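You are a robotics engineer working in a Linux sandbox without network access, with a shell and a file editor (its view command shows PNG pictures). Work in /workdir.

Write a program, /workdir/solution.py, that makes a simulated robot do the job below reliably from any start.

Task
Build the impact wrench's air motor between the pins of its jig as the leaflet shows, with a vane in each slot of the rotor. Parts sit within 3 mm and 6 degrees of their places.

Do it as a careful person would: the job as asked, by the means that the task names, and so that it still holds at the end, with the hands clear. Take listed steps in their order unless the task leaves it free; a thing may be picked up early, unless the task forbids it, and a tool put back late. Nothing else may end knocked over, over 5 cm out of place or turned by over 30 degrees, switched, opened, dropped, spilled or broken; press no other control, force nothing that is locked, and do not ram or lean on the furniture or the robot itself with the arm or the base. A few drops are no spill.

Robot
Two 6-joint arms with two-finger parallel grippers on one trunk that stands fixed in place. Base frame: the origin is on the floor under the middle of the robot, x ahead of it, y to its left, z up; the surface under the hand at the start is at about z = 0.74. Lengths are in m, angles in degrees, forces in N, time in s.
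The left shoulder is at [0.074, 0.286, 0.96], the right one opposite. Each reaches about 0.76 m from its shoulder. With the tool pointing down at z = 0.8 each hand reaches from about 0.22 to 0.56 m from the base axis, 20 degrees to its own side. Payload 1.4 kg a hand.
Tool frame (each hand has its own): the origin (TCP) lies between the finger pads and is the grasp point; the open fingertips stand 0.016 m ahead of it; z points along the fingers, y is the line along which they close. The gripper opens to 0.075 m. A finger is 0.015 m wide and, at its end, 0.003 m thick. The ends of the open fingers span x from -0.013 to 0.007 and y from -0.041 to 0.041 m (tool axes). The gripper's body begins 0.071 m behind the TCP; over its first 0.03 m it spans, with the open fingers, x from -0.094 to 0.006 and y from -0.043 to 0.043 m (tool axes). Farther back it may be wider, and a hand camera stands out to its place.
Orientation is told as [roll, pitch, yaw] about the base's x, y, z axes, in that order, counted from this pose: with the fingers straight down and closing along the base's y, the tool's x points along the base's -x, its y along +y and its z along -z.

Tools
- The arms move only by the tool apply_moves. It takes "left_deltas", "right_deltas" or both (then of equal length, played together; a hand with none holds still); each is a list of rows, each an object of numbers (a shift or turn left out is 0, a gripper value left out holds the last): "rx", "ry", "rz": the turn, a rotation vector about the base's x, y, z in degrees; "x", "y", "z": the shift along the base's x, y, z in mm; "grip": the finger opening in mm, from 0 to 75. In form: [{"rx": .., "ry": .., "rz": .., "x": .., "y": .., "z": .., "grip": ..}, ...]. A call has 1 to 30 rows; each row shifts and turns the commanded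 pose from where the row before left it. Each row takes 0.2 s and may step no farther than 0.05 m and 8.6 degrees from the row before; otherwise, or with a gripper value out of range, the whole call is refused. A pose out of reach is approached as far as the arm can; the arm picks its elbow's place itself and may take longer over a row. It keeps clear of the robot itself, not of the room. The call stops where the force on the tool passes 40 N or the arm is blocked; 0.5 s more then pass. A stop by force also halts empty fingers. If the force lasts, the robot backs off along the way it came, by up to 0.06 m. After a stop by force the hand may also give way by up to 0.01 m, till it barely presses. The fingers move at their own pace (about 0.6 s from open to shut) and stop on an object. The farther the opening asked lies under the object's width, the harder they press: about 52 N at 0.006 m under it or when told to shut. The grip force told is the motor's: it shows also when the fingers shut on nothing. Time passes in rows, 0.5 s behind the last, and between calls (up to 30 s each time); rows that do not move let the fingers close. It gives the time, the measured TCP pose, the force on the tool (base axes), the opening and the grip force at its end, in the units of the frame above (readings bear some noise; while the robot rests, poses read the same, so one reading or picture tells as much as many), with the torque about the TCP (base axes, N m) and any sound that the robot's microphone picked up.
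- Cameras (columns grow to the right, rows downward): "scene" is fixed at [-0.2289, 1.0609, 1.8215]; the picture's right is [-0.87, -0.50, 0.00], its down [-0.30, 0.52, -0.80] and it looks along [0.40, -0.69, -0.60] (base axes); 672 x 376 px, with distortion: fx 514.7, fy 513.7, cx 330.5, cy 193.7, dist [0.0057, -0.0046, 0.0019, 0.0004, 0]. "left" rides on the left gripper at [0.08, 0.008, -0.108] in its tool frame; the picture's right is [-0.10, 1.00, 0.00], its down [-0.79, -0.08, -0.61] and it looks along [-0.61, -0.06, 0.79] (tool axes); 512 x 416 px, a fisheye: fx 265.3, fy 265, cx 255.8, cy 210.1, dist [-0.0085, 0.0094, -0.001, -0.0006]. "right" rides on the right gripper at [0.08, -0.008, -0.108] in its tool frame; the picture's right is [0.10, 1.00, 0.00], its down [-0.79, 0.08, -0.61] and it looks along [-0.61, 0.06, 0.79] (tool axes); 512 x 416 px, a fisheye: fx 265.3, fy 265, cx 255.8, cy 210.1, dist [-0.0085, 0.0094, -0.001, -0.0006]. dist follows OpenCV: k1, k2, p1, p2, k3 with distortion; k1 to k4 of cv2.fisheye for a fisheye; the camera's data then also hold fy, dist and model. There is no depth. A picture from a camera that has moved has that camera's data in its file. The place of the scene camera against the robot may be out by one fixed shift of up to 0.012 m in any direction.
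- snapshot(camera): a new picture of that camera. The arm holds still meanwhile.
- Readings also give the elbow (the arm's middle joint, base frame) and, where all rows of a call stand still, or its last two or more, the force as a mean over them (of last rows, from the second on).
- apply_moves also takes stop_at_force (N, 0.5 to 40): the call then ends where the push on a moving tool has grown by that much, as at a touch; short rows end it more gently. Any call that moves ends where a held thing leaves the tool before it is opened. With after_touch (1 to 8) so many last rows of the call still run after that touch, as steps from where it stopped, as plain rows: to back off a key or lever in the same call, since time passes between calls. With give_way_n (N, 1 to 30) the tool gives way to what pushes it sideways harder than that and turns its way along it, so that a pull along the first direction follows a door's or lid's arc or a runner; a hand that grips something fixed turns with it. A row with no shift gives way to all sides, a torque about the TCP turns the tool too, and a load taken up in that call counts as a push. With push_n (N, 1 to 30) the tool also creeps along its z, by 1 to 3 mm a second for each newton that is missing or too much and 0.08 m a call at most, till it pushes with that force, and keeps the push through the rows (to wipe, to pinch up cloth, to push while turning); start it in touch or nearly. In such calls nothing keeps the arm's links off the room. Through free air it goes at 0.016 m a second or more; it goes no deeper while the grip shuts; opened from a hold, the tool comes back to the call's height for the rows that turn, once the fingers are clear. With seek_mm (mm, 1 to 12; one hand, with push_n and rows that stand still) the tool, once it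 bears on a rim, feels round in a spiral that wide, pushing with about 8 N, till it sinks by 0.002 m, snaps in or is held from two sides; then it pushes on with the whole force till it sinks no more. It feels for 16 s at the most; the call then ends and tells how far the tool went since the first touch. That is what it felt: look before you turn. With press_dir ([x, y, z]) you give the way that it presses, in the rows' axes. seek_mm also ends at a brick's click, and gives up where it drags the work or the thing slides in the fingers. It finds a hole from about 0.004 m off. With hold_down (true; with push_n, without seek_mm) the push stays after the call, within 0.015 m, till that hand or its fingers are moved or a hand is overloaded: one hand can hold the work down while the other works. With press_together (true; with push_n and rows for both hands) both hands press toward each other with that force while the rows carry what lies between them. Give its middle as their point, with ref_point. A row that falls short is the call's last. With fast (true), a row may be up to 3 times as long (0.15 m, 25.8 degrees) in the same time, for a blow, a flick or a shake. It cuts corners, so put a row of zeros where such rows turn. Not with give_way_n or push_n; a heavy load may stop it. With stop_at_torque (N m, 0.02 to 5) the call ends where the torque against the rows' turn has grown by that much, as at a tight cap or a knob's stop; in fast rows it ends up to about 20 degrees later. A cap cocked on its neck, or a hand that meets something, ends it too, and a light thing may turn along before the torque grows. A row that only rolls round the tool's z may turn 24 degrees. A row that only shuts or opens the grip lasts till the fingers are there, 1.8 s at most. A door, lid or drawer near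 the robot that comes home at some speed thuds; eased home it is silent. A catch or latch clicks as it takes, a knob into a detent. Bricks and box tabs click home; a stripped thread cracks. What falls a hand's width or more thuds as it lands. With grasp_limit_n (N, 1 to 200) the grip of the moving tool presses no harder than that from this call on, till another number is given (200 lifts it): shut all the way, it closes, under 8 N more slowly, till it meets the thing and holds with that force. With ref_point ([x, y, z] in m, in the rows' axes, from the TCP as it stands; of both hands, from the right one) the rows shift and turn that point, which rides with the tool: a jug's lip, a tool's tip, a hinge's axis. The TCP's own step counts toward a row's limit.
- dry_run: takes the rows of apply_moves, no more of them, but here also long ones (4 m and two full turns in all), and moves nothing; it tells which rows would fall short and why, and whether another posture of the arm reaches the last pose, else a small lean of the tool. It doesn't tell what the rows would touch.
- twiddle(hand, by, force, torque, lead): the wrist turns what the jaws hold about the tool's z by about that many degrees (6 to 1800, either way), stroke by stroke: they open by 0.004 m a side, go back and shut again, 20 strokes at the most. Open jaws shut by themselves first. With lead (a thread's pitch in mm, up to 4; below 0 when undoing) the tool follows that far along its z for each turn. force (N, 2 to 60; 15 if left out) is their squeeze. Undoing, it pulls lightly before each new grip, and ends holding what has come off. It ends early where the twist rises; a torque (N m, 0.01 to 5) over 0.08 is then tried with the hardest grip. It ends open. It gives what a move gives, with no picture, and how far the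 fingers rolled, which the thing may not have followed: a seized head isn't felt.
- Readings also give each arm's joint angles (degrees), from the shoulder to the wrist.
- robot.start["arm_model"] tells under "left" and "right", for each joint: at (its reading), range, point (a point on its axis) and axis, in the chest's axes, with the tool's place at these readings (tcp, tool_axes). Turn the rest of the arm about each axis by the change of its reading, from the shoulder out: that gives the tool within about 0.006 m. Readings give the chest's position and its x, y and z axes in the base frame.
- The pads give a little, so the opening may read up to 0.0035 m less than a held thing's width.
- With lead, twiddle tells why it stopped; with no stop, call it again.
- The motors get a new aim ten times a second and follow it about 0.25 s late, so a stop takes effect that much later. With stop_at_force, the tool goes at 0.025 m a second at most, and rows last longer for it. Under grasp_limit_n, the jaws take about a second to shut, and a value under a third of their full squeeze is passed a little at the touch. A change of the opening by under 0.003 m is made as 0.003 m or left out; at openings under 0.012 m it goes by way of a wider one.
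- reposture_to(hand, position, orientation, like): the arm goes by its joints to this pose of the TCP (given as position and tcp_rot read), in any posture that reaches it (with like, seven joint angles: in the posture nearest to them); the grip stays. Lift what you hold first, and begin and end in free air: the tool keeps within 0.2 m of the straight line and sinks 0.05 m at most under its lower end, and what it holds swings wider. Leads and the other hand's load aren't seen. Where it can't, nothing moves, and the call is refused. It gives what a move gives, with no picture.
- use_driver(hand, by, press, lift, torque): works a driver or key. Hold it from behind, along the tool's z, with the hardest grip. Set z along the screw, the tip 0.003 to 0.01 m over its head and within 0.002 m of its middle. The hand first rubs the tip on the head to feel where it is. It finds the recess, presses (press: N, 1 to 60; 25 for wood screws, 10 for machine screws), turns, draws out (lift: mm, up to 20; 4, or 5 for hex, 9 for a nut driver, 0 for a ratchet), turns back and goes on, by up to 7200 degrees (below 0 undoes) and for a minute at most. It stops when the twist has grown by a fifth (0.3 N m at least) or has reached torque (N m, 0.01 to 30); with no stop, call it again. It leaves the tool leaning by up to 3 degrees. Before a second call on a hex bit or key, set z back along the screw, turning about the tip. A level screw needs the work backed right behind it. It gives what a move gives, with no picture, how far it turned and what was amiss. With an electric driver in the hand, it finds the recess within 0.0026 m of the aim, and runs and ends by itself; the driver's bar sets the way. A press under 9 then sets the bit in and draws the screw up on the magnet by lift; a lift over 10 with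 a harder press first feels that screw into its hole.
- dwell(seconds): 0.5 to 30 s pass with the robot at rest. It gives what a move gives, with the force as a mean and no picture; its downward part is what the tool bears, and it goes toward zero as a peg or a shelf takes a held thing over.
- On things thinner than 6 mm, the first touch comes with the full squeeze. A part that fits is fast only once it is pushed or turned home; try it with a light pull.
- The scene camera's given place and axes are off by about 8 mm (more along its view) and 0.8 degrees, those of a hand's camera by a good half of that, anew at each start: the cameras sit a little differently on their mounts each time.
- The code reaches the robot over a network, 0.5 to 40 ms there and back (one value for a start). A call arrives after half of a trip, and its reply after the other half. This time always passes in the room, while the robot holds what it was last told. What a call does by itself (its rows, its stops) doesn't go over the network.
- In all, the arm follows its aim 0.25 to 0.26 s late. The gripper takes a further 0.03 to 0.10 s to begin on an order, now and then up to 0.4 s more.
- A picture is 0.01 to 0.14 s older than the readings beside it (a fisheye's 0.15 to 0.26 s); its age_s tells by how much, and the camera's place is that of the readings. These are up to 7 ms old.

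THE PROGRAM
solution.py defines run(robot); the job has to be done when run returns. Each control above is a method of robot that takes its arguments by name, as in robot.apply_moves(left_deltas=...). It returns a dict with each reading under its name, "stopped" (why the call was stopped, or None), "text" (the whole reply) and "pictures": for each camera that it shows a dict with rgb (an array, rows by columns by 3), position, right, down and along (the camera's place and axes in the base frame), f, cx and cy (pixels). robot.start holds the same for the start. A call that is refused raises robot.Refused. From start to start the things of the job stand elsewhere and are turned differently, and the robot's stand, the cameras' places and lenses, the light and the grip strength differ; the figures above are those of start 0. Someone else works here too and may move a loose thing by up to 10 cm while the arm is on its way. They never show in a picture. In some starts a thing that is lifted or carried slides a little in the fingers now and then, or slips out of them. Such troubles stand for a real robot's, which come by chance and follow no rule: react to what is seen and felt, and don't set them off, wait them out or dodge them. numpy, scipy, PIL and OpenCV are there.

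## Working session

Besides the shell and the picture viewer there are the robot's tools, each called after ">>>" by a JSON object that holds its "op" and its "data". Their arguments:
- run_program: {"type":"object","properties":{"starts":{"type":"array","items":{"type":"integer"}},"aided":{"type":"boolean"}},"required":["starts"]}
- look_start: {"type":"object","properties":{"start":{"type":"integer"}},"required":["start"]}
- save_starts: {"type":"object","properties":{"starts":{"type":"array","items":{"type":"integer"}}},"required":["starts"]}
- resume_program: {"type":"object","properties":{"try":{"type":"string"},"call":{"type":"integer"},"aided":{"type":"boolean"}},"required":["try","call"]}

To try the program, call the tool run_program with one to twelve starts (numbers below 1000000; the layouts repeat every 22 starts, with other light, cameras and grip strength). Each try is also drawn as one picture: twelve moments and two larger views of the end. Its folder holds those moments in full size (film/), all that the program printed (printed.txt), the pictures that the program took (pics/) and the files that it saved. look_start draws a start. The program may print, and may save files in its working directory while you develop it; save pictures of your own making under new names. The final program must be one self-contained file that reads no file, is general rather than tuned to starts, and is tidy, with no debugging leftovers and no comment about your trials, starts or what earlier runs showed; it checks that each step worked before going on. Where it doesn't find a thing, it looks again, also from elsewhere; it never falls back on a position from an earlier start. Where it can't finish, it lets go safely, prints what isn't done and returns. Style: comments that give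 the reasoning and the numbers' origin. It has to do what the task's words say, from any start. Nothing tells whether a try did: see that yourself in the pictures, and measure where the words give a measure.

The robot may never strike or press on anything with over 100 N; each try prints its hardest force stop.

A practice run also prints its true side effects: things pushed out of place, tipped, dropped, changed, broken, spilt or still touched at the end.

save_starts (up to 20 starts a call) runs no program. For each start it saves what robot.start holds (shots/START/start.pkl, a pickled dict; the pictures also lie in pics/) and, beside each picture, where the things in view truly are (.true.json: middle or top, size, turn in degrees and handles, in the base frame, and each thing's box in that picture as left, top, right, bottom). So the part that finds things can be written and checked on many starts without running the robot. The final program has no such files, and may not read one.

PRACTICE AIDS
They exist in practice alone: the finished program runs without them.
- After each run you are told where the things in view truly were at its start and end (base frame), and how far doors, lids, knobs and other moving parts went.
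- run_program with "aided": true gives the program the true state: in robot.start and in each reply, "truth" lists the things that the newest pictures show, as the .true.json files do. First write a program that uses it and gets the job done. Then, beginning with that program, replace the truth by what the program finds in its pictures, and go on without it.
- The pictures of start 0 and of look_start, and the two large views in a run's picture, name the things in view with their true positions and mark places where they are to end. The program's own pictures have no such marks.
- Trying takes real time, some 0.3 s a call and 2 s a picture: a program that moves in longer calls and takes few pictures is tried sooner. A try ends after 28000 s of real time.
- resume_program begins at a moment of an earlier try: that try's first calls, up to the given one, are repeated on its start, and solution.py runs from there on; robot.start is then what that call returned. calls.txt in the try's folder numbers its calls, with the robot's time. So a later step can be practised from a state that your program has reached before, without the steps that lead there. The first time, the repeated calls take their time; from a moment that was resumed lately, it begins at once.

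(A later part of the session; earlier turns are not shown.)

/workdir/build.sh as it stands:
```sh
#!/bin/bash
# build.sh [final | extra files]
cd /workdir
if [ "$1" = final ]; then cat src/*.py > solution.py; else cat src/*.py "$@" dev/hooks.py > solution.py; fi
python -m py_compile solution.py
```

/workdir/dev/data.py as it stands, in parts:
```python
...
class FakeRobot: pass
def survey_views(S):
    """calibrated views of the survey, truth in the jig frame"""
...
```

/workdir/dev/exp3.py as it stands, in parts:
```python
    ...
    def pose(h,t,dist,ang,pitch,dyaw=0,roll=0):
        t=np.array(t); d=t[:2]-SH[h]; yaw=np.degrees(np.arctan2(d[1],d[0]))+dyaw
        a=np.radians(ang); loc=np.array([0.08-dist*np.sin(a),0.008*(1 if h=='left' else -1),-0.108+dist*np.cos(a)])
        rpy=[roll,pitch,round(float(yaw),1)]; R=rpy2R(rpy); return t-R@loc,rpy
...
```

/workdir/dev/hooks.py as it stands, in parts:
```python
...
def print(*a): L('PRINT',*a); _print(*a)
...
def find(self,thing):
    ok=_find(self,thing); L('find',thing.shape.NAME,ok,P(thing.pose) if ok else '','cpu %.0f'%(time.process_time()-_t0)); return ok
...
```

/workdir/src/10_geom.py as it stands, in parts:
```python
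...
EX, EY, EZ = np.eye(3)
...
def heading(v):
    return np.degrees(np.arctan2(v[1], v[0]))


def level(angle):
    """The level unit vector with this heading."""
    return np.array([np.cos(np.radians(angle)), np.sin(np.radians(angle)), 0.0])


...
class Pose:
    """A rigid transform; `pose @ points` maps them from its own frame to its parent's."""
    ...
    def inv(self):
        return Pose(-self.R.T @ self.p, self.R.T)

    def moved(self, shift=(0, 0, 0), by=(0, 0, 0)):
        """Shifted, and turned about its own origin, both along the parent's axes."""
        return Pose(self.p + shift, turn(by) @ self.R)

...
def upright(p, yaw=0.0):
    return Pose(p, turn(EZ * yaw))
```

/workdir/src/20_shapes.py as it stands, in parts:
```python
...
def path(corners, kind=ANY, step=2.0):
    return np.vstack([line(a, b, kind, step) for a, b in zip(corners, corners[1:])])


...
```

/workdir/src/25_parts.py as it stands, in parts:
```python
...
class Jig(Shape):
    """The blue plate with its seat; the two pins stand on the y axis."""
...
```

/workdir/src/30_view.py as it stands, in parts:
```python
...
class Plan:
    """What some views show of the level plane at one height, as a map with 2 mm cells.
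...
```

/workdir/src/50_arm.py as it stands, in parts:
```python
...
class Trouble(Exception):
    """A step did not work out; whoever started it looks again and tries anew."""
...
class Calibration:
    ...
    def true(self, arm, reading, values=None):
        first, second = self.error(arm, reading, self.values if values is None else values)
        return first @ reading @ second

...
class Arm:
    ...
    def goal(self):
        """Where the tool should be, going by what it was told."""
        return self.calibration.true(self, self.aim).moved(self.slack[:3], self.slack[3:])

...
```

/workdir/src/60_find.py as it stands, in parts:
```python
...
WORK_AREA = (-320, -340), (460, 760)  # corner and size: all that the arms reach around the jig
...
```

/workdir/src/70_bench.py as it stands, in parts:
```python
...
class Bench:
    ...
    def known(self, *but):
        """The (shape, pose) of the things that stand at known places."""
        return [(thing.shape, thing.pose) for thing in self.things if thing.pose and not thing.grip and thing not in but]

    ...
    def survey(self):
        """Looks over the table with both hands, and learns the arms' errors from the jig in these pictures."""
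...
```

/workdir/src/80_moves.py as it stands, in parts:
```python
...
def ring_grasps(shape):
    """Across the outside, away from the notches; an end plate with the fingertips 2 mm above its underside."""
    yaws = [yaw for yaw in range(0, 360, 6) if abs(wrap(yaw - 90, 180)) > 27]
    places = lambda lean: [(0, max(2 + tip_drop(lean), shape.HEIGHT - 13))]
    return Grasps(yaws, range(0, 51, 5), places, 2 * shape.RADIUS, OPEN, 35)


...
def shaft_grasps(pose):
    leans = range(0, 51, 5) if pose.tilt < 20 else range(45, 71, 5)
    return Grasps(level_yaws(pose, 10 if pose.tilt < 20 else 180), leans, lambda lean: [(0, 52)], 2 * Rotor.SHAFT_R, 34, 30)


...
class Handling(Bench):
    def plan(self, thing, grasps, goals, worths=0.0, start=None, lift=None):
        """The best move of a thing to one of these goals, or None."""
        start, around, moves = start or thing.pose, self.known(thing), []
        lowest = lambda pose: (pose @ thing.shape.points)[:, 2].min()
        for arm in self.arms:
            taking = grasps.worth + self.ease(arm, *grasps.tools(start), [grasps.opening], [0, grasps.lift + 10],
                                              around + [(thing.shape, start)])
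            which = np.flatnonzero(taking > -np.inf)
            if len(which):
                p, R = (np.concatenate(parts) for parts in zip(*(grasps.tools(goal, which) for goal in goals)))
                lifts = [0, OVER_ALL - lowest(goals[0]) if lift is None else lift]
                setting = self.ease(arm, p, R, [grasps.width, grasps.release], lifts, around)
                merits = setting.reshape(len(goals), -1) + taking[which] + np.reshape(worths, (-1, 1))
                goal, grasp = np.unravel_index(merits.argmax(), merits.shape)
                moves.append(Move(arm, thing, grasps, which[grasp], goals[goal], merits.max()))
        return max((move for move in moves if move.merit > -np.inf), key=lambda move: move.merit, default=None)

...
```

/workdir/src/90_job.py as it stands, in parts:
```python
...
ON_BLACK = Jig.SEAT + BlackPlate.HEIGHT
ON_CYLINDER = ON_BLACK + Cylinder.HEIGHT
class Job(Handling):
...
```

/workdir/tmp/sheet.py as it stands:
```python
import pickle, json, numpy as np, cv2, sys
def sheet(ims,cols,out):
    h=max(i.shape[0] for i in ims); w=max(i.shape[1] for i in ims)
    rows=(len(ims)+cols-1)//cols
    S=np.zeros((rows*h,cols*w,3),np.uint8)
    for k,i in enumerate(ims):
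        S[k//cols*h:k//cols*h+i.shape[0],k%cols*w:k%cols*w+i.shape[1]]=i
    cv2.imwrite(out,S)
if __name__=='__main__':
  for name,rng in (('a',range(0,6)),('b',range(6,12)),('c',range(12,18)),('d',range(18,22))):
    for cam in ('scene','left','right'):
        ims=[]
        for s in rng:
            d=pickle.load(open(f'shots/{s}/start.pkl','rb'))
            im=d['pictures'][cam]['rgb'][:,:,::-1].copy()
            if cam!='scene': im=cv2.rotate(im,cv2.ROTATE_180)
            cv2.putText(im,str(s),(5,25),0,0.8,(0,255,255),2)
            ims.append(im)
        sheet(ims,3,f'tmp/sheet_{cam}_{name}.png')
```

```bash
cd /workdir && cat dev/hooks.py dev/show.py dev/common.py dev/data.py dev/v.py; cat runs/013_start0/log.txt; ls runs/013_start0
```

```text
# ---- development hooks (not part of the final program)
import pickle, time, traceback, builtins
np.set_printoptions(precision=1,suppress=True,linewidth=170)
_log=open('log.txt','w'); _n=[0]; _t0=time.process_time(); _calls=[0]
def L(*a):
    builtins.print(f'[{_calls[0]}]',*a,file=_log,flush=True)
_print=print
def print(*a): L('PRINT',*a); _print(*a)
class Spy:
    def __init__(s,r): s.r=r; s.start=r.start; s.Refused=r.Refused; s.truth=None
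    def __getattr__(s,n):
        f=getattr(s.r,n)
        def g(**k):
            _calls[0]+=1; o=f(**k)
            if o.get('truth'): s.truth=o['truth']
            if o.get('stopped') or 'sound' in o.get('text','').lower() or 'hear' in o.get('text','').lower(): L('STOP/SOUND',n,o.get('stopped'),[l for l in o['text'].split('\n') if 'sound' in l.lower() or 'hear' in l.lower()])
            if n=='snapshot': s.pic=o['pictures'][k['camera']]; s.picn=_calls[0]
            return o
        return g
VIEWS={}
def P(p): return f'{p.p} y{p.yaw:.1f} t{p.tilt:.1f}'
_look=Bench.look
def look(self,arm):
    try: v=_look(self,arm)
    except Trouble:
        VIEWS[self.robot.picn]=state(self,arm,self.calibration.true(arm,arm.reading)); raise
    v.n=self.robot.picn; VIEWS[v.n]=state(self,arm,v.tool); v.rec=VIEWS[v.n]
    L('look',arm.side,'A' if v.anchored else '-','tool',v.tool.p,'corr',v.tool.minus(self.calibration.true(arm,arm.reading)),'lag',arm.reading.minus(arm.aim)[:3],'open %.1f'%arm.opening,'F',arm.force,('held '+P(v.tool@arm.held.grip)) if arm.held else '')
    return v
def state(b,arm,tool):
    return dict(pic=b.robot.pic,side=arm.side,tool=(tool.p,tool.R),mount=(arm.mount.p,arm.mount.R),opening=arm.opening,
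      things=[(type(t.shape).__name__,(t.pose.p,t.pose.R) if t.pose else None,(t.grip.p,t.grip.R) if t.grip else None) for t in b.things])
Bench.look=look
_see=Bench.see
def see(self,view,thing,*a,**k):
    before=thing.pose; ok=_see(self,view,thing,*a,**k)
    L('  see',thing.shape.NAME,ok,'%.2f/%d'%(_last[0].score,_last[0].count),P(thing.pose),'moved',thing.pose.minus(before))
    if hasattr(view,'rec'): view.rec['things'][self.things.index(thing)]=(type(thing.shape).__name__,(thing.pose.p,thing.pose.R),None)
    return ok
Bench.see=see
_last=[None]; _locate=locate
def locate(*a,**k):
    _last[0]=_locate(*a,**k); return _last[0]
_find=Bench.find
def find(self,thing):
    ok=_find(self,thing); L('find',thing.shape.NAME,ok,P(thing.pose) if ok else '','cpu %.0f'%(time.process_time()-_t0)); return ok
Bench.find=find
_mg=Bench.measure_grip
def mg(self,view,thing):
    before=thing.grip
    try: _mg(self,view,thing)
    finally:
        f=fit(view,thing.shape,thing.grip,play_in_grip(thing),(),(1.2,)); L('  grip %.2f/%d'%(f.score,f.count),thing.grip.minus(before))
Bench.measure_grip=mg
_run=run
def run(robot):
    try: _run(Spy(robot))
    except BaseException:
        L(traceback.format_exc()); _print(traceback.format_exc()[-600:])
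    finally:
        L('cpu %.0f'%(time.process_time()-_t0)); pickle.dump(VIEWS,open('views.pkl','wb'))
_plan=Handling.plan
def plan(self,thing,*a,**k):
    t=time.process_time(); m=_plan(self,thing,*a,**k)
    def att(T): z=T.R[:,2]; yaw=heading(np.cross(T.R[:,1],EZ)); return f'yaw {yaw:.0f} lean {np.degrees(np.arctan2(z@level(yaw),-z[2])):.0f}'
    if m: L('plan',thing.shape.NAME,m.arm.side,'merit %.0f'%m.merit,'pick',att((k.get('start') or thing.pose)@m.grasp),'set',att(m.goal@m.grasp),'goal',P(m.goal),'%.1fs'%(time.process_time()-t))
    else: L('plan',thing.shape.NAME,'none %.1fs'%(time.process_time()-t))
    return m
Handling.plan=plan
def traced(cls,name):
    f=getattr(cls,name)
    def g(self,*a,**k):
        L('>>',name,*[P(x) if isinstance(x,Pose) else x for x in a if isinstance(x,(Pose,int,float))]); r=f(self,*a,**k)
        if isinstance(r,float): L('<<',name,'%.1f'%r)
        return r
    setattr(cls,name,g)
for _m in ('align','lower','let_go','close_on'): traced(Handling,_m)
# show.py run cols size which [zoom] : overlays of looks. which: comma list of call numbers or a:b ; zoom: class name to crop round
exec(open('/workdir/dev/common.py').read())
def load_view(rec):
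    v=View(rec['pic']); T=[(globals()[n](),Pose(*p) if p else None,Pose(*g) if g else None) for n,p,g in rec['things']]
    v.place(Pose(*rec['tool']),Pose(*rec['mount']),[(Hand(rec['opening']),Pose())]+[(s,g) for s,p,g in T if g]); v.T=T
    return v
def draw(v,size,zoom=None,marks=True):
    items=[]; crop=[0,0,512,416]; hand=v.hand; known=[(s,p) for s,p,g in v.T if p and not g]; pts=[]
    for s,p,g in v.T:
        if g: v.hand=hand[:1]; e=placed(visible_edges(v,s,v.tool@g,known),v.tool@g); v.hand=hand
        elif p: e=placed(visible_edges(v,s,p,[k for k in known if k[0] is not s]),p)
        else: continue
        if len(e):
            items.append(e)
            if zoom and (type(s).__name__ in zoom.split('+') or 'held' in zoom and g): pts.append(v.pixels(e[:,:3]))
    if zoom and zoom[0].isdigit(): crop=[int(x) for x in zoom.split(',')]
    elif pts:
        a=np.vstack(pts); c=(a.min(0)+a.max(0))/2; r=np.ptp(a,axis=0).max()/2+15
        crop=[*np.maximum(c-r,0).astype(int),*np.minimum(c+r,[512,416]).astype(int)]
    return overlay(v,items if marks else [],size,crop)
if __name__=='__main__':
    ims=[]
    for run in sys.argv[1].split(','):
        V=pickle.load(open(glob.glob(f'/workdir/runs/*{run}/views.pkl')[-1],'rb')); w=sys.argv[4]
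        ns=[n for n in V if int(w.split(':')[0])<=n<=int(w.split(':')[1])] if ':' in w else [int(x) for x in w.split(',')]
        for n in ns:
            im=draw(load_view(V[n]),int(sys.argv[3]),sys.argv[5] if len(sys.argv)>5 and sys.argv[5]!='-' else None,len(sys.argv)<7); cv2.putText(im,f'{run[-6:]}:{n}',(4,14),0,.5,(0,255,255),1); ims.append(im)
    sheet(ims,int(sys.argv[2]),'/workdir/tmp/a.png')
import sys, glob, pickle, json, os
sys.path.insert(0,'/workdir/tmp'); sys.path.insert(0,'/workdir/dev')
from sheet import sheet
for _f in sorted(glob.glob('/workdir/src/*.py')): exec(compile(open(_f).read(),_f,'exec'))
exec(open('/workdir/dev/data.py').read())
np.set_printoptions(precision=2,suppress=True,linewidth=170)
def overlay(view,items,sc=3,crop=None,gamma=0.7,rot=True,pad=25):
    """items: list of world edge arrays"""
    pts=[view.pixels(e[:,:3]) for e in items]
    if crop is None:
        a=np.vstack(pts); lo=np.maximum(a.min(0)-pad,0).astype(int); hi=np.minimum(a.max(0)+pad,[512,416]).astype(int); crop=[*lo,*hi]
    im=(255*(view.rgb[crop[1]:crop[3],crop[0]:crop[2],::-1]/255)**gamma).astype(np.uint8)
    if sc is None or sc>20: sc=min(8,(sc or 600)/max(im.shape[:2]))
    im=cv2.resize(im,None,fx=sc,fy=sc,interpolation=cv2.INTER_CUBIC)
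    cols=[(0,0,255),(255,0,255),(255,255,0),(0,255,255),(0,255,0),(255,0,0)]
    for k,p in enumerate(pts):
        for q in p: cv2.circle(im,tuple((((q-crop[:2]+.5)*sc-.5)*16).astype(int)),14,cols[k%6],-1,cv2.LINE_AA,4)
    return cv2.rotate(im,cv2.ROTATE_180) if rot else im
from kin import rpy2R
def mount0(h):
    sg=1 if h=='left' else -1
    return Pose([80,7.7*sg,-108.3],Rotation.from_matrix(np.array([[-97*sg,995,0],[-787,-77*sg,-612],[-609,-60*sg,791]]).T/1000).as_matrix())
def fit_dims(cls,names,obs,iters=(2,1.5,1.5,1.2,1.2,1.2),prior=.5):
    """obs: list of [view, pose, others]"""
    def make(d):
        s=cls.__new__(cls); s.__dict__.update(zip(names,d)); s.__init__(); return s
    d=np.array([getattr(cls,n) for n in names],float)
    for reach in iters:
        H=np.eye(len(d))*prior; g=np.zeros(len(d)); K=[]; rs=[]; sh=make(d); shs=[make(d+1e-4*e) for e in np.eye(len(d))]
        for v,pose,others in obs:
            eye=pose.inv()@v.pose.p; e=sh.edges(eye); P=pose@e[:,:3]
            keep=v.shows(v.pixels(P))&~hidden(P,v.pose.p,[(sh,pose)],-.3)&~hidden(P,v.pose.p,others,.8)
            off,B,clear=edge_equations(v,placed(e,pose),pose.p,reach); w=np.sqrt(clear)*keep/(1+(off/(.4*reach))**2)
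            def dP(s):
                e2=s.edges(eye)
                return ((e2[:,:3]-e[:,:3])@pose.R.T/1e-4*B[:,:3]).sum(1) if len(e2)==len(e) else np.zeros(len(e))
            A=np.column_stack([dP(s) for s in shs])*w[:,None]; B=B*w[:,None]; r=off*w; rs.append(off[keep&(clear>.6)])
            Bi=np.linalg.solve(B.T@B+np.eye(6)*.2,B.T); Ap=A-B@Bi@A; H+=Ap.T@Ap; g+=Ap.T@(r-B@Bi@r); K.append((A,Bi,r))
        dd=np.linalg.solve(H,g); d=d+dd
        for o,(A,Bi,r) in zip(obs,K): y=Bi@(r-A@dd); o[1]=o[1].moved(y[:3],y[3:])
    print(cls.__name__,dict(zip(names,d.round(2).tolist())),'med',np.median(np.abs(np.concatenate(rs))).round(3))
    return make(d)
def survey(S):
    st,L=pickle.load(open(glob.glob(f'/workdir/runs/01[01]_start{S}/log.pkl')[0],'rb'))
    return st,L
def truth_of(s):
    t=s['truth']; return t['things'] if isinstance(t,dict) else t
class FakeRobot: pass
def survey_views(S):
    """calibrated views of the survey, truth in the jig frame"""
    st,L=survey(S); rb=FakeRobot(); rb.start=st
    cal=Calibration(); A={h:Arm(rb,h,cal) for h in('left','right')}
    bp,bR,cal.values,cal.covariance,M=pickle.load(open('/workdir/tmp/cal.pkl','rb'))[S]; cal.base=Pose(bp,bR)
    base=cal.base.moved(cal.values[:3],cal.values[3:6]); views=[]; T={}
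    for h,s in L:
        a=A[h]; a.mount=Pose(*M[h]); v=View(s['pictures'][h]); v.place(cal.true(a,v.told@a.told_mount.inv()),a.mount,[(Hand(75),Pose())]); v.side=h; views.append(v)
        for t in truth_of(s): T[(t['name'],tuple(t['centre']))]=dict(t,p=base@(1000*np.array(t['centre'])))
    return views,list(T.values()),base
import sys, cv2, numpy as np, json
sys.path.insert(0,'/workdir/tmp')
from sheet import sheet
# usage: v.py out cols scale files...
out,cols,sc=sys.argv[1],int(sys.argv[2]),float(sys.argv[3])
ims=[]
for f in sys.argv[4:]:
    crop=None
    if ':' in f: f,c=f.split(':'); crop=[int(v) for v in c.split(',')]
    im=cv2.imread(f)
    if crop: im=im[crop[1]:crop[3],crop[0]:crop[2]]
    if 'scene' not in f and 'film' not in f: im=cv2.rotate(im,cv2.ROTATE_180)
    im=cv2.resize(im,None,fx=sc,fy=sc,interpolation=cv2.INTER_CUBIC)
    cv2.putText(im,f.split('/')[-1][:-4],(5,20),0,0.6,(0,255,255),2)
    ims.append(im)
sheet(ims,cols,out)
[26] find leaflet True [91.1 -0.   0. ] y2.2 t0.0 cpu 8
[26] find rack True [ -37.8 -151.3    0.3] y-90.7 t0.7 cpu 10
[26] find bronze end plate True [ 27.2 137.4  -1. ] y35.1 t0.6 cpu 12
[26] find black end plate True [-100.8  126.1   -4.7] y-38.8 t0.7 cpu 13
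[26] find cylinder True [-116.7  -33.4   -3. ] y-17.9 t0.3 cpu 16
[26] find rotor True [  11.6 -151.4   15.2] y-30.5 t1.5 cpu 17
[26] plan black end plate none 0.3s
[26] >> close_on
[26] Traceback (most recent call last):
  File "solution.py", line 1550, in run
    try: _run(Spy(robot))
         ~~~~^^^^^^^^^^^^
  File "solution.py", line 1489, in run
    job.fit_ring(job.black, Jig.SEAT)
    ~~~~~~~~~~~~^^^^^^^^^^^^^^^^^^^^^
  File "solution.py", line 1461, in fit_ring
    self.pick(move)
    ~~~~~~~~~^^^^^^
  File "solution.py", line 1396, in pick
    self.close_on(move)
    ~~~~~~~~~~~~~^^^^^^
  File "solution.py", line 1566, in g
    L('>>',name,*[P(x) if isinstance(x,Pose) else x for x in a if isinstance(x,(Pose,int,float))]); r=f(self,*a,**k)
                                                                                                      ~^^^^^^^^^^^^^
  File "solution.py", line 1365, in close_on
    arm, thing, grasps = move.arm, move.thing, move.grasps
                         ^^^^^^^^
AttributeError: 'NoneType' object has no attribute 'arm'

[26] cpu 18
calls.txt
film
film.png
log.txt
pics
printed.txt
solution.py
views.pkl
```

```bash
cd /workdir && ls runs/013_start0/pics runs/013_start0/film && cat runs/013_start0/printed.txt | tail -5 && python dev/v.py tmp/a.png 2 1.0 start0/pics/000_scene.png $(ls runs/013_start0/pics/*right*.png | sed -n 2p)
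```

```text
runs/013_start0/film:
00_0s.png
01_5s.png
02_5s.png
03_12s.png
04_12s.png
05_20s.png
06_20s.png
07_26s.png
08_26s.png
09_33s.png
10_33s.png
11_34s.png

runs/013_start0/pics:
000_left.json
000_left.png
000_right.json
000_right.png
000_scene.json
000_scene.png
005_left.json
005_left.png
008_left.json
008_left.png
012_left.json
012_left.png
015_left.json
015_left.png
020_right.json
020_right.png
024_right.json
024_right.png
027_right.json
027_right.png
031_right.json
031_right.png
  File "solution.py", line 1365, in close_on
    arm, thing, grasps = move.arm, move.thing, move.grasps
                         ^^^^^^^^
AttributeError: 'NoneType' object has no attribute 'arm'
```

View /workdir/tmp/a.png

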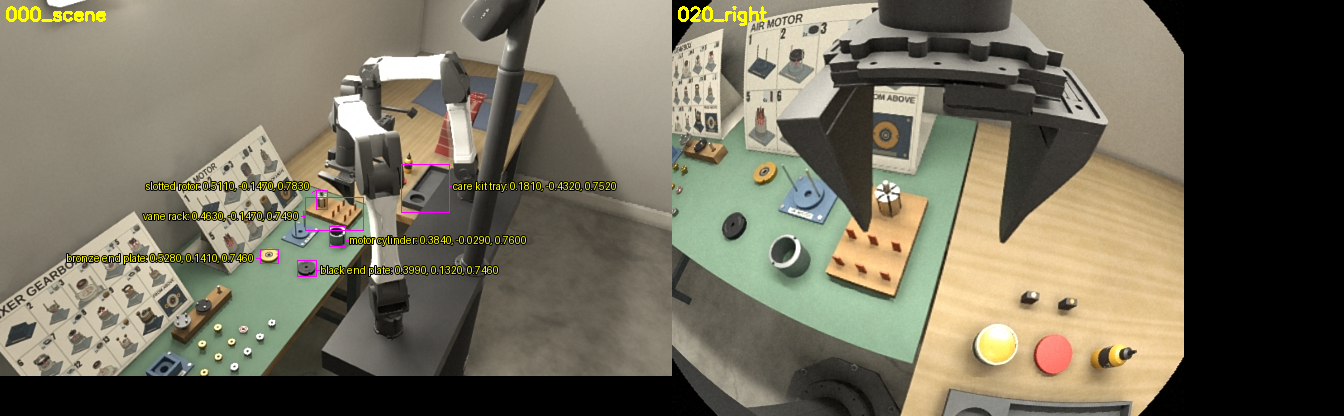

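```bash
cd /workdir && python - <<'E'
import re
s=open('src/80_moves.py').read()
s=s.replace("""        start, around, moves = start or thing.pose, self.known(thing), []
        lowest = lambda pose: (pose @ thing.shape.points)[:, 2].min()
""","""        start, around, moves = start or thing.pose, self.known(thing), []
        lowest = lambda pose: (pose @ thing.shape.points)[:, 2].min()
        start = start.moved(EZ * max(0, -lowest(start)))  # away from the jig, heights are seen to some mm only
""")
open('src/80_moves.py','w').write(s)
E
cat > dev/offline.py <<'E'
# offline Job for each layout from the stored surveys (cached)
exec(open('/workdir/dev/common.py').read())
def offline_job(S):
    st,L=survey(S); rb=FakeRobot(); rb.start=st
    job=Job(rb); views,T,base=survey_views(S)
    bp,bR,job.calibration.values,job.calibration.covariance,M=pickle.load(open('/workdir/tmp/cal.pkl','rb'))[S]; job.calibration.base=Pose(bp,bR)
    job.jig.pose=Pose(); job.overview=views; job.table=Plan(views,*WORK_AREA,10,[],not_table)
    f=f'/workdir/tmp/poses{S}.pkl'
    if not os.path.exists(f):
        def noinspect(*a): raise Trouble('x')
        job.inspect=noinspect
        for t in (job.leaflet,job.rack,job.bronze,job.black,job.cylinder,job.rotor):
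            try: job.find(t)
            except Trouble: print(S,t.shape.NAME,'needs inspect')
        pickle.dump([(t.pose.p,t.pose.R) if t.pose else None for t in job.things],open(f,'wb'))
    for t,p in zip(job.things,pickle.load(open(f,'rb'))): t.pose=Pose(*p) if p else None
    job.T=T; job.base=base
    return job
def att(T): z=T.R[:,2]; yaw=heading(np.cross(T.R[:,1],EZ)); return f'{yaw:4.0f}/{np.degrees(np.arctan2(z@level(yaw),-z[2])):2.0f}'
def tell(m,start=None): return f'{m.arm.side[0]} m{m.merit:3.0f} {att((start or m.thing.pose)@m.grasp)}>{att(m.goal@m.grasp)}' if m else '--NONE--'.ljust(22)
E
cat > tmp/p1.py <<'E'
exec(open('/workdir/dev/offline.py').read())
import time
for S in range(44+int(sys.argv[1]),66,2):
    j=offline_job(S); out=[]; t0=time.process_time()
    for ring,h in((j.black,Jig.SEAT),(j.cylinder,ON_BLACK),(j.rotor,ON_BLACK),(j.bronze,ON_CYLINDER)):
        if not ring.pose: out.append('nopose'.ljust(22)); ring.pose=upright(EZ*h); continue
        if ring is j.rotor: goals=[upright(EZ*h,y) for y in range(0,360,10)]; g=shaft_grasps(ring.pose)
        else: goals=[upright(EZ*h,y) for y in range(-90,270,ring.shape.SYMMETRY)]; g=ring_grasps(ring.shape)
        m=j.plan(ring,g,goals); out.append(tell(m)); ring.pose=goals[0]
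    print(S%22,'%3.0f %4.0f'%tuple(j.base.inv().p[:2]),' | '.join(out),'%.0fs'%(time.process_time()-t0),flush=True)
E
(python tmp/p1.py 0 > tmp/o0.txt 2>&1 & python tmp/p1.py 1 > tmp/o1.txt 2>&1; wait); cat tmp/o0.txt tmp/o1.txt | sort -n
```

```text
0 491   -2 l m 50  -18/20> -72/20 | l m 59   21/20> -54/20 | r m 57   49/26>  -1/25 | l m 50   60/20> -66/20 7s
1 549   59 l m 50  -39/24> -30/25 | l m 52  -97/44>  36/45 | r m 49   38/40>  26/40 | l m 49   25/25> -66/25 2s
2 500   56 l m 51  -99/15> -96/15 | l m 60 -107/15> -66/15 | l m 54  -64/29> -33/30 | l m 51  -53/15> -90/15 7s
3 493   15 l m 50  -38/26> -72/25 | r m 59  112/20>  42/20 | r m 57   98/24>  -2/25 | l m 49 -105/25> -66/25 7s
4 498    2 l m 50   34/19> -72/20 | l m 58   57/31> -96/30 | r m 57  -62/26>  11/25 | l m 50  -39/20> -66/20 6s
5 441   14 l m 51  -19/15> -84/15 | r m 60  -48/15>  90/15 | r m 60   15/15>  -1/15 | l m 51  -53/14> -90/15 12s
6 562   53 l m 50  -87/20> -60/20 | l m 44   71/25> -90/25 | l m 52  -62/35> -25/35 | l m 50   38/20> -66/20 4s
7 557   -4 l m 50  -58/25> -30/25 | r m 57  -57/35>  54/35 | nopose                 | l m 49   40/31> -78/30 1s
8 497   63 l m 51   38/14> -84/15 | l m 58  -75/30>  42/30 | l m 54  -67/30> -27/30 | l m 51   77/15> -90/15 7s
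9 508    6 l m 50  -61/20> -72/20 | l m 52   84/20> -90/20 | r m 57   80/25>  56/25 | l m 50 -108/20> -84/20 5s
10 489  -47 r m 50   36/20> -30/20 | --NONE--               | r m 59  -24/21> -14/20 | l m 49   71/30> -78/30 7s
11 500   11 l m 50   -7/19> -60/20 | l m 59   27/20> -48/20 | r m 56   42/26>  12/25 | l m 50  -60/21> -66/20 6s
12 487    9 l m 50  -79/24> -30/25 | l m 58  -15/25> -66/25 | r m 57   59/26>  34/25 | l m 49  -57/25> -66/25 6s
13 600  -39 l m 33  -19/49> -30/50 | r m 57   30/35>  42/35 | r m 52   10/36>  34/35 | l m 46  -27/46> -48/45 2s
14 556    6 l m 49  -89/30> -42/30 | l m 47  -87/45>  30/45 | nopose                 | l m 49  -25/31> -54/30 1s
15 500   17 l m 50  -79/19> -60/20 | l m 36 -113/39>  36/40 | r m 57   37/26>  56/25 | l m 50   39/20> -66/20 7s
16 501   63 l m 51  -55/15> -84/15 | l m 58  -91/24>  42/25 | r m 54   12/31>  28/30 | l m 51   -2/15> -60/15 6s
17 499   44 l m 51   52/15> -84/15 | l m 60   11/15> -84/15 | nopose                 | l m 51  -53/15> -90/15 2s
18 496    6 l m 50  -31/20> -42/20 | l m 58  -92/25> -72/25 | nopose                 | l m 50  -44/20> -36/20 2s
19 489    2 l m 50   47/20> -60/20 | l m 59    1/20> -42/20 | r m 56   53/25>  33/25 | l m 50  -91/20> -60/20 5s
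20 548   59 l m 50  -37/25> -30/25 | l m 58 -130/25> -54/25 | r m 50   58/41>  18/40 | l m 49  -30/25> -66/25 3s
21 550   57 l m 50  -74/25> -30/25 | l m 57  -86/35> -42/35 | r m 50   28/41>  26/40 | l m 49  -82/25> -54/25 3s
51 rotor needs inspect
58 rotor needs inspect
61 rotor needs inspect
62 rotor needs inspect
```

```bash
cd /workdir && ./build.sh && echo ok
```

```text
ok
```

>>> {"op": "run_program", "data": {"starts": [0]}}

```text
start 0: the program ran to its end; ended at 168 s after 119 calls; force stops 0; side effects: vm liner is still touched; picture: runs/014_start0/film.png
truly, at the start (base frame, m): black end plate middle [0.399, 0.132, 0.746], turned -38.0 degrees; motor cylinder middle [0.384, -0.029, 0.76], turned -17.0 degrees; slotted rotor middle [0.511, -0.147, 0.783], turned -91.0 degrees; bronze end plate middle [0.528, 0.141, 0.746], turned -145.0 degrees; fibre vane middle [0.401, -0.111, 0.764], turned -91.0 degrees; fibre vane middle [0.446, -0.111, 0.764], turned -91.0 degrees; fibre vane middle [0.4, -0.146, 0.764], turned -91.0 degrees; fibre vane middle [0.445, -0.146, 0.764], turned -91.0 degrees; fibre vane middle [0.4, -0.181, 0.764], turned -91.0 degrees; fibre vane middle [0.445, -0.181, 0.764], turned -91.0 degrees; chisel grease pot middle [0.346, -0.337, 0.76], turned -90.0 degrees; spare motor brush middle [0.421, -0.377, 0.754], turned -90.0 degrees; vane rack middle [0.463, -0.147, 0.749], turned -91.0 degrees; red pot lid middle [0.348, -0.428, 0.745], turned 90.0 degrees; spare motor brush middle [0.421, -0.437, 0.754], turned -90.0 degrees; care kit tray middle [0.181, -0.432, 0.752], turned -90.0 degrees
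truly, at the end (base frame, m): black end plate middle [0.501, 0.005, 0.762], turned -90.0 degrees; motor cylinder middle [0.501, 0.005, 0.788], turned -89.0 degrees; slotted rotor middle [0.511, -0.147, 0.783], turned -91.0 degrees; bronze end plate middle [0.528, 0.141, 0.746], turned -145.0 degrees; fibre vane middle [0.401, -0.111, 0.764], turned -91.0 degrees; fibre vane middle [0.446, -0.111, 0.764], turned -91.0 degrees; fibre vane middle [0.4, -0.146, 0.764], turned -91.0 degrees; fibre vane middle [0.445, -0.146, 0.764], turned -91.0 degrees; fibre vane middle [0.4, -0.181, 0.764], turned -91.0 degrees; fibre vane middle [0.445, -0.181, 0.764], turned -91.0 degrees; vane rack middle [0.463, -0.147, 0.749], turned -91.0 degrees; air motor leaflet middle [0.686, 0.053, 0.873], turned -88.0 degrees; care kit tray middle [0.181, -0.432, 0.752], turned -90.0 degrees; small oil bottle middle [0.346, -0.507, 0.783], turned -90.0 degrees; chisel grease pot middle [0.346, -0.337, 0.76], turned -90.0 degrees; red pot lid middle [0.348, -0.428, 0.745], turned 90.0 degrees
Traceback (most recent call last):
  File "solution.py", line 1551, in run
    try: _run(Spy(robot))
         ~~~~^^^^^^^^^^^^
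  File "solution.py", line 1491, in run
    job.fit_ring(job.cylinder, ON_BLACK)
    ~~~~~~~~~~~~^^^^^^^^^^^^^^^^^^^^^^^^
  File "solution.py", line 1466, in fit_ring
    self.seat(move.arm, move.goal)
    ~~~~~~~~~^^^^^^^^^^^^^^^^^^^^^
  File "solution.py", line 1443, in seat
    raise Trouble(f"the {arm.held.shape.NAME} doesn't go down to its seat")
<run_path>.Trouble: the cylinder doesn't go down to its seat
```

```bash
cd /workdir && cut -c1-210 runs/014_start0/log.txt | head -90
```

```text
[26] find leaflet True [92.4 -0.  -0. ] y1.9 t0.0 cpu 9
[26] find rack True [ -37.3 -150.5   -0.6] y-90.7 t0.5 cpu 11
[26] find bronze end plate True [ 27.1 137.3  -1.3] y34.8 t0.5 cpu 12
[26] find black end plate True [-100.9  126.2   -4.4] y-38.8 t0.7 cpu 14
[26] find cylinder True [-116.4  -32.8   -3.7] y-18.0 t0.2 cpu 16
[26] find rotor True [  12.  -151.7   14.4] y-30.6 t1.5 cpu 18
[26] plan black end plate left merit 50 pick yaw -21 lean 20 set yaw -72 lean 20 goal [ 0.  0. 13.] y-90.0 t0.0 0.7s
[26] >> close_on
[31] look left A tool [-109.4  131.5   53.2] corr [-2.6  2.4  3.1  0.2  0.3  0. ] lag [-0.4  0.7 -0.5] open 75.0 F [-1.1  0.2  0.8] 
[31]   see black end plate True 0.66/182 [-104.2  128.6   -0.5] y-37.4 t0.7 moved [-3.2  2.4  3.9 -0.  -0.1  1.5]
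[34] look left A tool [-108.9  129.5   29. ] corr [-3.3  3.1  3.1  0.3  0.3 -0.1] lag [-0.8 -0.1 -0.2] open 75.0 F [-0.5  0.7  1.3] 
[34]   see black end plate True 0.67/182 [-104.2  129.1   -0.5] y-38.0 t0.6 moved [-0.   0.5  0.  -0.5 -0.2 -0.7]
[37] look left A tool [-107.3  130.8   20.4] corr [-3.1  3.7  3.6  0.5  0.3  0. ] lag [-0.4 -0.2  0.9] open 75.0 F [-0.1  2.1  3.6] 
[37]   see black end plate True 0.67/182 [-104.   129.3    0. ] y-38.2 t0.6 moved [ 0.2  0.2  0.5  0.   0.1 -0.1]
[40] look left A tool [-107.3  129.4   20.1] corr [-2.3  2.7  4.   0.5  0.3 -0.1] lag [-0.6 -0.2  1.4] open 75.0 F [ 0.6 -0.2  8.1] 
[40]   see black end plate True 0.66/182 [-103.5  128.9   -0.1] y-38.1 t0.7 moved [ 0.5 -0.4 -0.1  0.2 -0.   0.1]
[43] look left A tool [-107.6  130.3   20.3] corr [-2.2  3.5  3.9  0.6  0.3 -0.1] lag [-1.1 -0.9  2.7] open 74.8 F [1.  1.5 8.5] 
[43]   see black end plate True 0.66/182 [-103.4  129.3   -0.1] y-38.3 t0.9 moved [ 0.1  0.4  0.1  0.1 -0.2 -0.2]
[47]   grip 0.61/161 [ 0.   0.   0.2 -0.2 -0.1 -0.5]
[47] look left A tool [-110.9  129.6   61.1] corr [-3.4  1.8  4.4  0.9  0.5  0.1] lag [-3.2  0.2 -2.2] open 53.2 F [ 0.3  0.7 -4.6] held [-107.2  128.7   40.5] y-38.0 t1.3
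[50]   grip 0.73/161 [-0.1  0.  -0.1 -0.   0.6 -0.1]
[50] look left A tool [ -1.7   8.7 115.2] corr [ 0.3  1.  -0.1  0.  -0.2  0.1] lag [-1.7  2.9 -1.1] open 53.2 F [ 0.   0.7 -2. ] held [-0.3  5.  94.8] y-89.4 t1.0
[50] >> align [ 0.   0.  86.6] y-90.0 t0.0 0.4
[53]   grip 0.70/160 [ 0.   0.1 -0.1 -0.   0.1 -0.3]
[53] look left A tool [ -2.4   3.3 107.3] corr [-0.1  1.2 -0.3 -0.  -0.2  0.1] lag [-2.5  1.9 -0.6] open 53.2 F [ 0.6  0.1 -0.9] held [-1.2 -0.8 87. ] y-89.7 t0.6
[56]   grip 0.71/160 [-0.   0.   0.1 -0.1 -0.  -0.1]
[56] look left A tool [ -0.8   3.8 106.2] corr [ 0.1  1.3 -0.4 -0.1 -0.2  0.1] lag [-2.2  1.4 -1.2] open 53.2 F [-3.3  2.9 -1.5] held [ 0.6 -0.5 85.9] y-89.9 t0.3
[59]   grip 0.68/160 [ 0.1 -0.  -0.3  0.1  0.2  0.1]
[59] look left A tool [ -2.5   5.  105.6] corr [-0.1  1.3 -0.6 -0.1 -0.2  0.1] lag [-3.   2.3 -2.4] open 53.2 F [-1.   2.  -2.6] held [-1.2  1.  85.4] y-90.1 t0.1
[62]   grip 0.67/160 [ 0.   0.  -0.  -0.   0.  -0.2]
[62] look left A tool [ -1.1   4.3 106.4] corr [ 0.   1.4 -0.7 -0.  -0.2  0.2] lag [-3.   2.5 -2.6] open 53.2 F [ 3.2 -2.4 -2.7] held [ 0.   0.4 86.2] y-89.9 t0.5
[62] >> lower [ 0.   0.  76.6] y-90.0 t0.0 0
[65]   grip 0.71/161 [-0.1  0.   0.2  0.  -0.2 -0.1]
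[65] look left A tool [-0.5  2.2 97.9] corr [ 0.2  0.7  0.   0.2 -0.1  0.1] lag [-2.3  1.4 -2.2] open 53.2 F [-1.4  2.1 -2. ] held [ 1.  -1.9 77.6] y-90.0 t0.4
[65] << lower 1.0
[65] >> lower [ 0.  0. 11.] y-90.0 t0.0 0
[68]   grip 0.58/161 [-0.2 -0.   0.4 -0.  -0.3 -0.4]
[68] look left A tool [-1.   2.  34.5] corr [-0.3 -0.9  0.4  0.2 -0.1  0.2] lag [-1.5  0.9  0.6] open 53.2 F [-1.6  0.6 -1.7] held [ 0.7 -2.5 13.9] y-89.5 t0.8
[68] << lower 2.9
[68] >> let_go
[72] look left A tool [-1.2  2.4 67.6] corr [-0.6 -0.4 -0.1  0.3 -0.   0.2] lag [-1.4  0.8 -0.8] open 63.2 F [-0.6  0.5 -1.2] 
[72]   see black end plate True 0.61/113 [ 0.2 -0.4 13.3] y-91.9 t0.4 moved [-0.5  2.1 -0.6  0.9  0.4 -2.3]
[72] plan cylinder left merit 59 pick yaw 6 lean 20 set yaw -66 lean 20 goal [ 0.   0.  24.6] y-90.0 t0.0 0.9s
[72] >> close_on
[76] look left A tool [-123.8  -32.6   70.3] corr [-0.2 -0.8  0.8  0.2 -0.   0.3] lag [-3.4  1.6  0.6] open 75.0 F [0.2 0.  0.1] 
[76]   see cylinder True 0.67/296 [-116.4  -34.4   -2.2] y-16.8 t0.9 moved [-0.  -1.6  1.5  0.6 -0.8  1.2]
[79] look left A tool [-119.1  -34.4   46.9] corr [ 0.9  0.2  1.7 -0.   0.3  0. ] lag [-3.   1.4  1.6] open 75.0 F [0.4 0.2 1. ] 
[79]   see cylinder True 0.69/283 [-115.9  -34.    -1.4] y-16.9 t0.4 moved [ 0.5  0.4  0.8 -0.5  0.2 -0.1]
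[82] look left A tool [-119.6  -35.2   35.1] corr [ 1.1  0.4  1.1 -0.1  0.1  0.2] lag [-3.   0.6  1.3] open 75.0 F [-0.6 -0.5  1.7] 
[82]   see cylinder True 0.68/283 [-115.7  -34.1   -1.6] y-16.8 t0.3 moved [ 0.2 -0.2 -0.3 -0.1  0.   0. ]
[86]   grip 0.66/257 [-0.2  0.  -0.3 -0.1 -0.5  0. ]
[86] look left - tool [-120.5  -32.8   75.1] corr [ 1.2  0.4  1.1 -0.1  0.1  0.2] lag [-4.   2.9 -3.7] open 53.4 F [ 0.3  1.2 -4. ] held [-116.8  -31.9   38.8] y-16.7 t0.7
[89]   grip 0.68/257 [ 0.3  0.  -0.5 -0.1  0.8 -0.2]
[89] look left A tool [ -5.9   4.9 129.8] corr [-0.2 -0.5 -0.3  0.3 -0.  -0.1] lag [-4.1  2.1 -1.8] open 53.4 F [ 0.4 -0.2 -3. ] held [-4.9  2.7 93.8] y-89.7 t2.0
[89] >> align [ 0.   0.  86.6] y-90.0 t0.0 0.4
[92]   grip 0.69/258 [ 0.1  0.  -0.1 -0.   0.1 -0.1]
[92] look left A tool [ -2.3   6.6 119.2] corr [-0.3  1.5 -1.3  0.  -0.3  0.2] lag [-4.8  3.4 -4.2] open 53.4 F [ 4.4 -1.9 -3. ] held [-0.6  3.  83.3] y-89.8 t0.5
[95]   grip 0.70/258 [-0. -0.  0.  0. -0.  0.]
[95] look left A tool [ -1.    2.7 125.5] corr [-0.3  1.4 -1.  -0.2 -0.3  0.1] lag [-4.2  2.9 -1.4] open 53.4 F [ 1.4 -0.2 -2.8] held [ 0.5 -0.7 89.6] y-90.1 t0.3
[98]   grip 0.69/257 [ 0.  0. -0. -0.  0. -0.]
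[98] look left A tool [ -1.2   3.3 122.9] corr [ 0.1  1.4 -0.8 -0.2 -0.2  0.1] lag [-4.1  2.9 -1.3] open 53.4 F [ 0.3 -0.2 -1.9] held [ 0.5 -0.  87.1] y-89.8 t0.1
[101]   grip 0.68/258 [-0. -0.  0.  0. -0.  0.]
[101] look left A tool [ -1.3   2.9 122.9] corr [-0.   1.5 -0.8 -0.2 -0.3  0.1] lag [-3.7  2.5 -0.8] open 53.4 F [-3.4  2.3 -3.3] held [ 0.4 -0.4 87. ] y-90.0 t0.1
[104]   grip 0.69/258 [-0. -0.  0.  0.  0. -0.]
[104] look left A tool [ -2.2   4.  120.7] corr [ 0.2  1.4 -0.8 -0.  -0.1  0.2] lag [-4.6  3.3 -2.6] open 53.4 F [ 2.8 -1.8 -2.1] held [-0.9  0.8 84.8] y-90.1 t0.4
[107]   grip 0.68/258 [-0.  -0.  -0.   0.  -0.1  0. ]
[107] look left A tool [ -1.1   2.4 123.4] corr [ 0.2  1.3 -0.6  0.  -0.2  0.1] lag [-4.2  2.4 -1.9] open 53.4 F [ 1.5 -0.9 -2.2] held [ 0.5 -1.  87.5] y-89.9 t0.1
[107] >> lower [ 0.   0.  76.6] y-90.0 t0.0 0
[110]   grip 0.68/258 [ 0.  -0.  -0.1  0.1 -0.   0.1]
[110] look left A tool [ -2.7   2.9 111.8] corr [-0.9  0.6 -0.9  0.  -0.7  0.2] lag [-4.1  2.8 -2.3] open 53.4 F [ 3.1 -1.6 -2.6] held [-0.8 -0.2 76. ] y-90.2 t0.6
[110] << lower -0.6
[110] >> lower [ 0.   0.  22.6] y-90.0 t0.0 0
[113]   grip 0.55/257 [-0.2  0.   0.4  0.2 -0.   0.7]
[113] look left A tool [-1.4  2.5 62.5] corr [-1.  -1.1  0.2  0.2 -0.5  0.2] lag [-3.8  3.8  0.6] open 53.4 F [-1.5  1.5  0.3] held [ 0.4 -0.8 26.4] y-90.9 t0.5
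[113] << lower 3.8
[113] >> lower [ 0.   0.  22.6] y-90.0 t0.0 1.5
[116]   grip 0.54/258 [ 0.   0.  -0.   0.3  0.1  0.6]
[116] look left A tool [-1.   2.5 62.6] corr [-0.5 -1.8  1.4  0.3 -0.1 -0. ] lag [-3.7  3.4  3.4] open 53.4 F [ 1.7 -0.6  4.6] held [ 0.4 -1.  26.5] y-91.0 t0.6
[116] << lower 3.9
[116] >> lower [ 0.   0.  22.6] y-90.0 t0.0 2.5
[119]   grip 0.50/251 [ 0.4  0.1 -0.3 -0.6  0.9 -1.2]
[119] look left A tool [-1.2  2.4 62.2] corr [-0.1 -1.2  2.1  0.4 -0.1  0. ] lag [-3.6  1.6  6.2] open 53.4 F [ 1.5 -1.   9.3] held [ 0.5 -1.1 26.3] y-88.9 t0.2
[119] << lower 3.7
[119] Traceback (most recent call last):
  File "solution.py", line 1551, in run
    try: _run(Spy(robot))
         ~~~~^^^^^^^^^^^^
  File "solution.py", line 1491, in run
    job.fit_ring(job.cylinder, ON_BLACK)
    ~~~~~~~~~~~~^^^^^^^^^^^^^^^^^^^^^^^^
```

```bash
cd /workdir && python dev/show.py 014_start0 3 520 62,65,68,72,107,119 Jig+held
```

```text
(no output)
```

View /workdir/tmp/a.png

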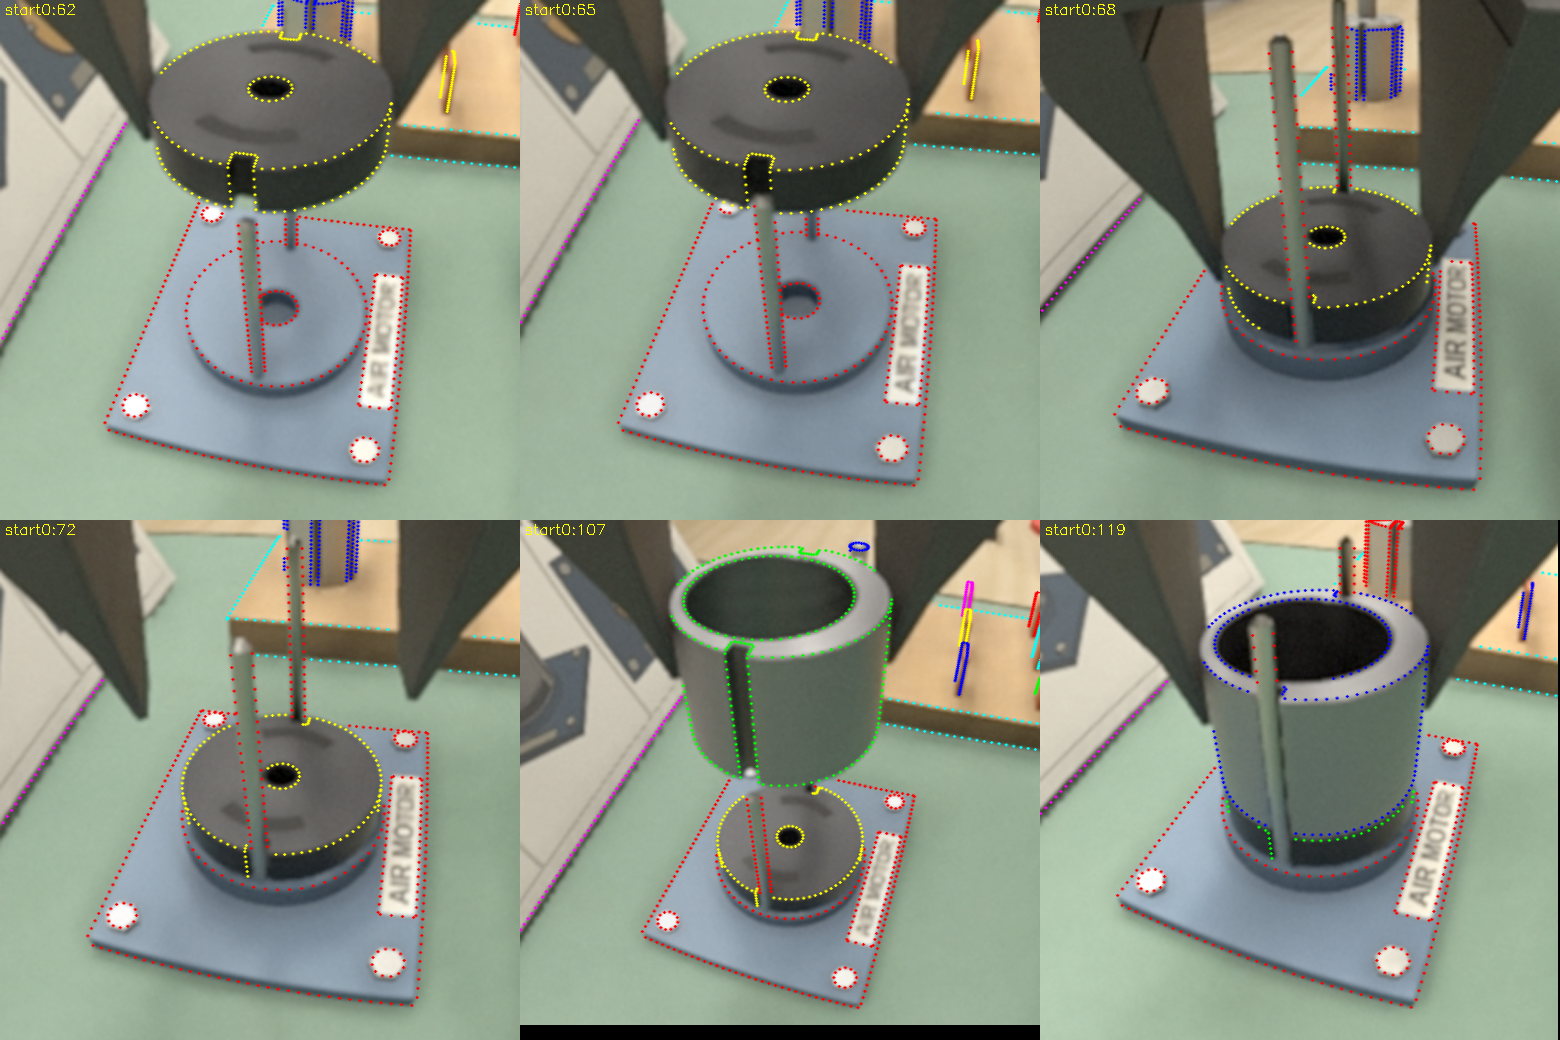

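```bash
cd /workdir && python dev/show.py 014_start0 2 600 68,43 Jig nomarks && python - <<'E'
import json,glob
t=json.load(open(glob.glob('/workdir/shots/0/pics/*scene*.true.json')[0]))
for x in (t['things'] if isinstance(t,dict) else t): print({k:v for k,v in x.items() if k!='box'})
E
```

```text
{'name': 'black end plate', 'centre': [0.399, 0.132, 0.746], 'size': [0.054, 0.054, 0.012], 'yaw': -38.0, 'tilt': 0, 'foot_top_z': [0.74, 0.752]}
{'name': 'motor cylinder', 'centre': [0.384, -0.029, 0.76], 'size': [0.054, 0.054, 0.04], 'yaw': -17.0, 'tilt': 0, 'foot_top_z': [0.74, 0.78]}
{'name': 'slotted rotor', 'centre': [0.511, -0.147, 0.783], 'size': [0.036, 0.036, 0.072], 'yaw': -91.0, 'tilt': 0, 'foot_top_z': [0.747, 0.819]}
{'name': 'bronze end plate', 'centre': [0.528, 0.141, 0.746], 'size': [0.054, 0.054, 0.012], 'yaw': -145.0, 'tilt': 0, 'foot_top_z': [0.74, 0.752]}
{'name': 'fibre vane', 'centre': [0.401, -0.111, 0.764], 'size': [0.011, 0.003, 0.04], 'yaw': -91.0, 'tilt': 0, 'foot_top_z': [0.744, 0.784]}
{'name': 'fibre vane', 'centre': [0.446, -0.111, 0.764], 'size': [0.011, 0.003, 0.04], 'yaw': -91.0, 'tilt': 0, 'foot_top_z': [0.744, 0.784]}
{'name': 'fibre vane', 'centre': [0.4, -0.146, 0.764], 'size': [0.011, 0.003, 0.04], 'yaw': -91.0, 'tilt': 0, 'foot_top_z': [0.744, 0.784]}
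{'name': 'fibre vane', 'centre': [0.445, -0.146, 0.764], 'size': [0.011, 0.003, 0.04], 'yaw': -91.0, 'tilt': 0, 'foot_top_z': [0.744, 0.784]}
{'name': 'fibre vane', 'centre': [0.4, -0.181, 0.764], 'size': [0.011, 0.003, 0.04], 'yaw': -91.0, 'tilt': 0, 'foot_top_z': [0.744, 0.784]}
{'name': 'fibre vane', 'centre': [0.445, -0.181, 0.764], 'size': [0.011, 0.003, 0.04], 'yaw': -91.0, 'tilt': 0, 'foot_top_z': [0.744, 0.784]}
{'name': 'chisel grease pot', 'centre': [0.346, -0.337, 0.76], 'size': [0.05, 0.05, 0.04], 'yaw': -90.0, 'tilt': 0, 'foot_top_z': [0.74, 0.78]}
{'name': 'spare motor brush', 'centre': [0.421, -0.377, 0.754], 'size': [0.018, 0.01, 0.028], 'yaw': -90.0, 'tilt': 0, 'foot_top_z': [0.74, 0.768]}
{'name': 'vane rack', 'centre': [0.463, -0.147, 0.749], 'size': [0.104, 0.164, 0.018], 'yaw': -91.0, 'tilt': 0, 'foot_top_z': [0.74, 0.758]}
{'name': 'red pot lid', 'centre': [0.348, -0.428, 0.745], 'size': [0.056, 0.056, 0.011], 'yaw': 90.0, 'tilt': 0, 'foot_top_z': [0.74, 0.751]}
{'name': 'spare motor brush', 'centre': [0.421, -0.437, 0.754], 'size': [0.018, 0.01, 0.028], 'yaw': -90.0, 'tilt': 0, 'foot_top_z': [0.74, 0.768]}
{'name': 'care kit tray', 'centre': [0.181, -0.432, 0.752], 'size': [0.268, 0.2, 0.024], 'yaw': -90.0, 'tilt': 0, 'foot_top_z': [0.74, 0.764]}
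```

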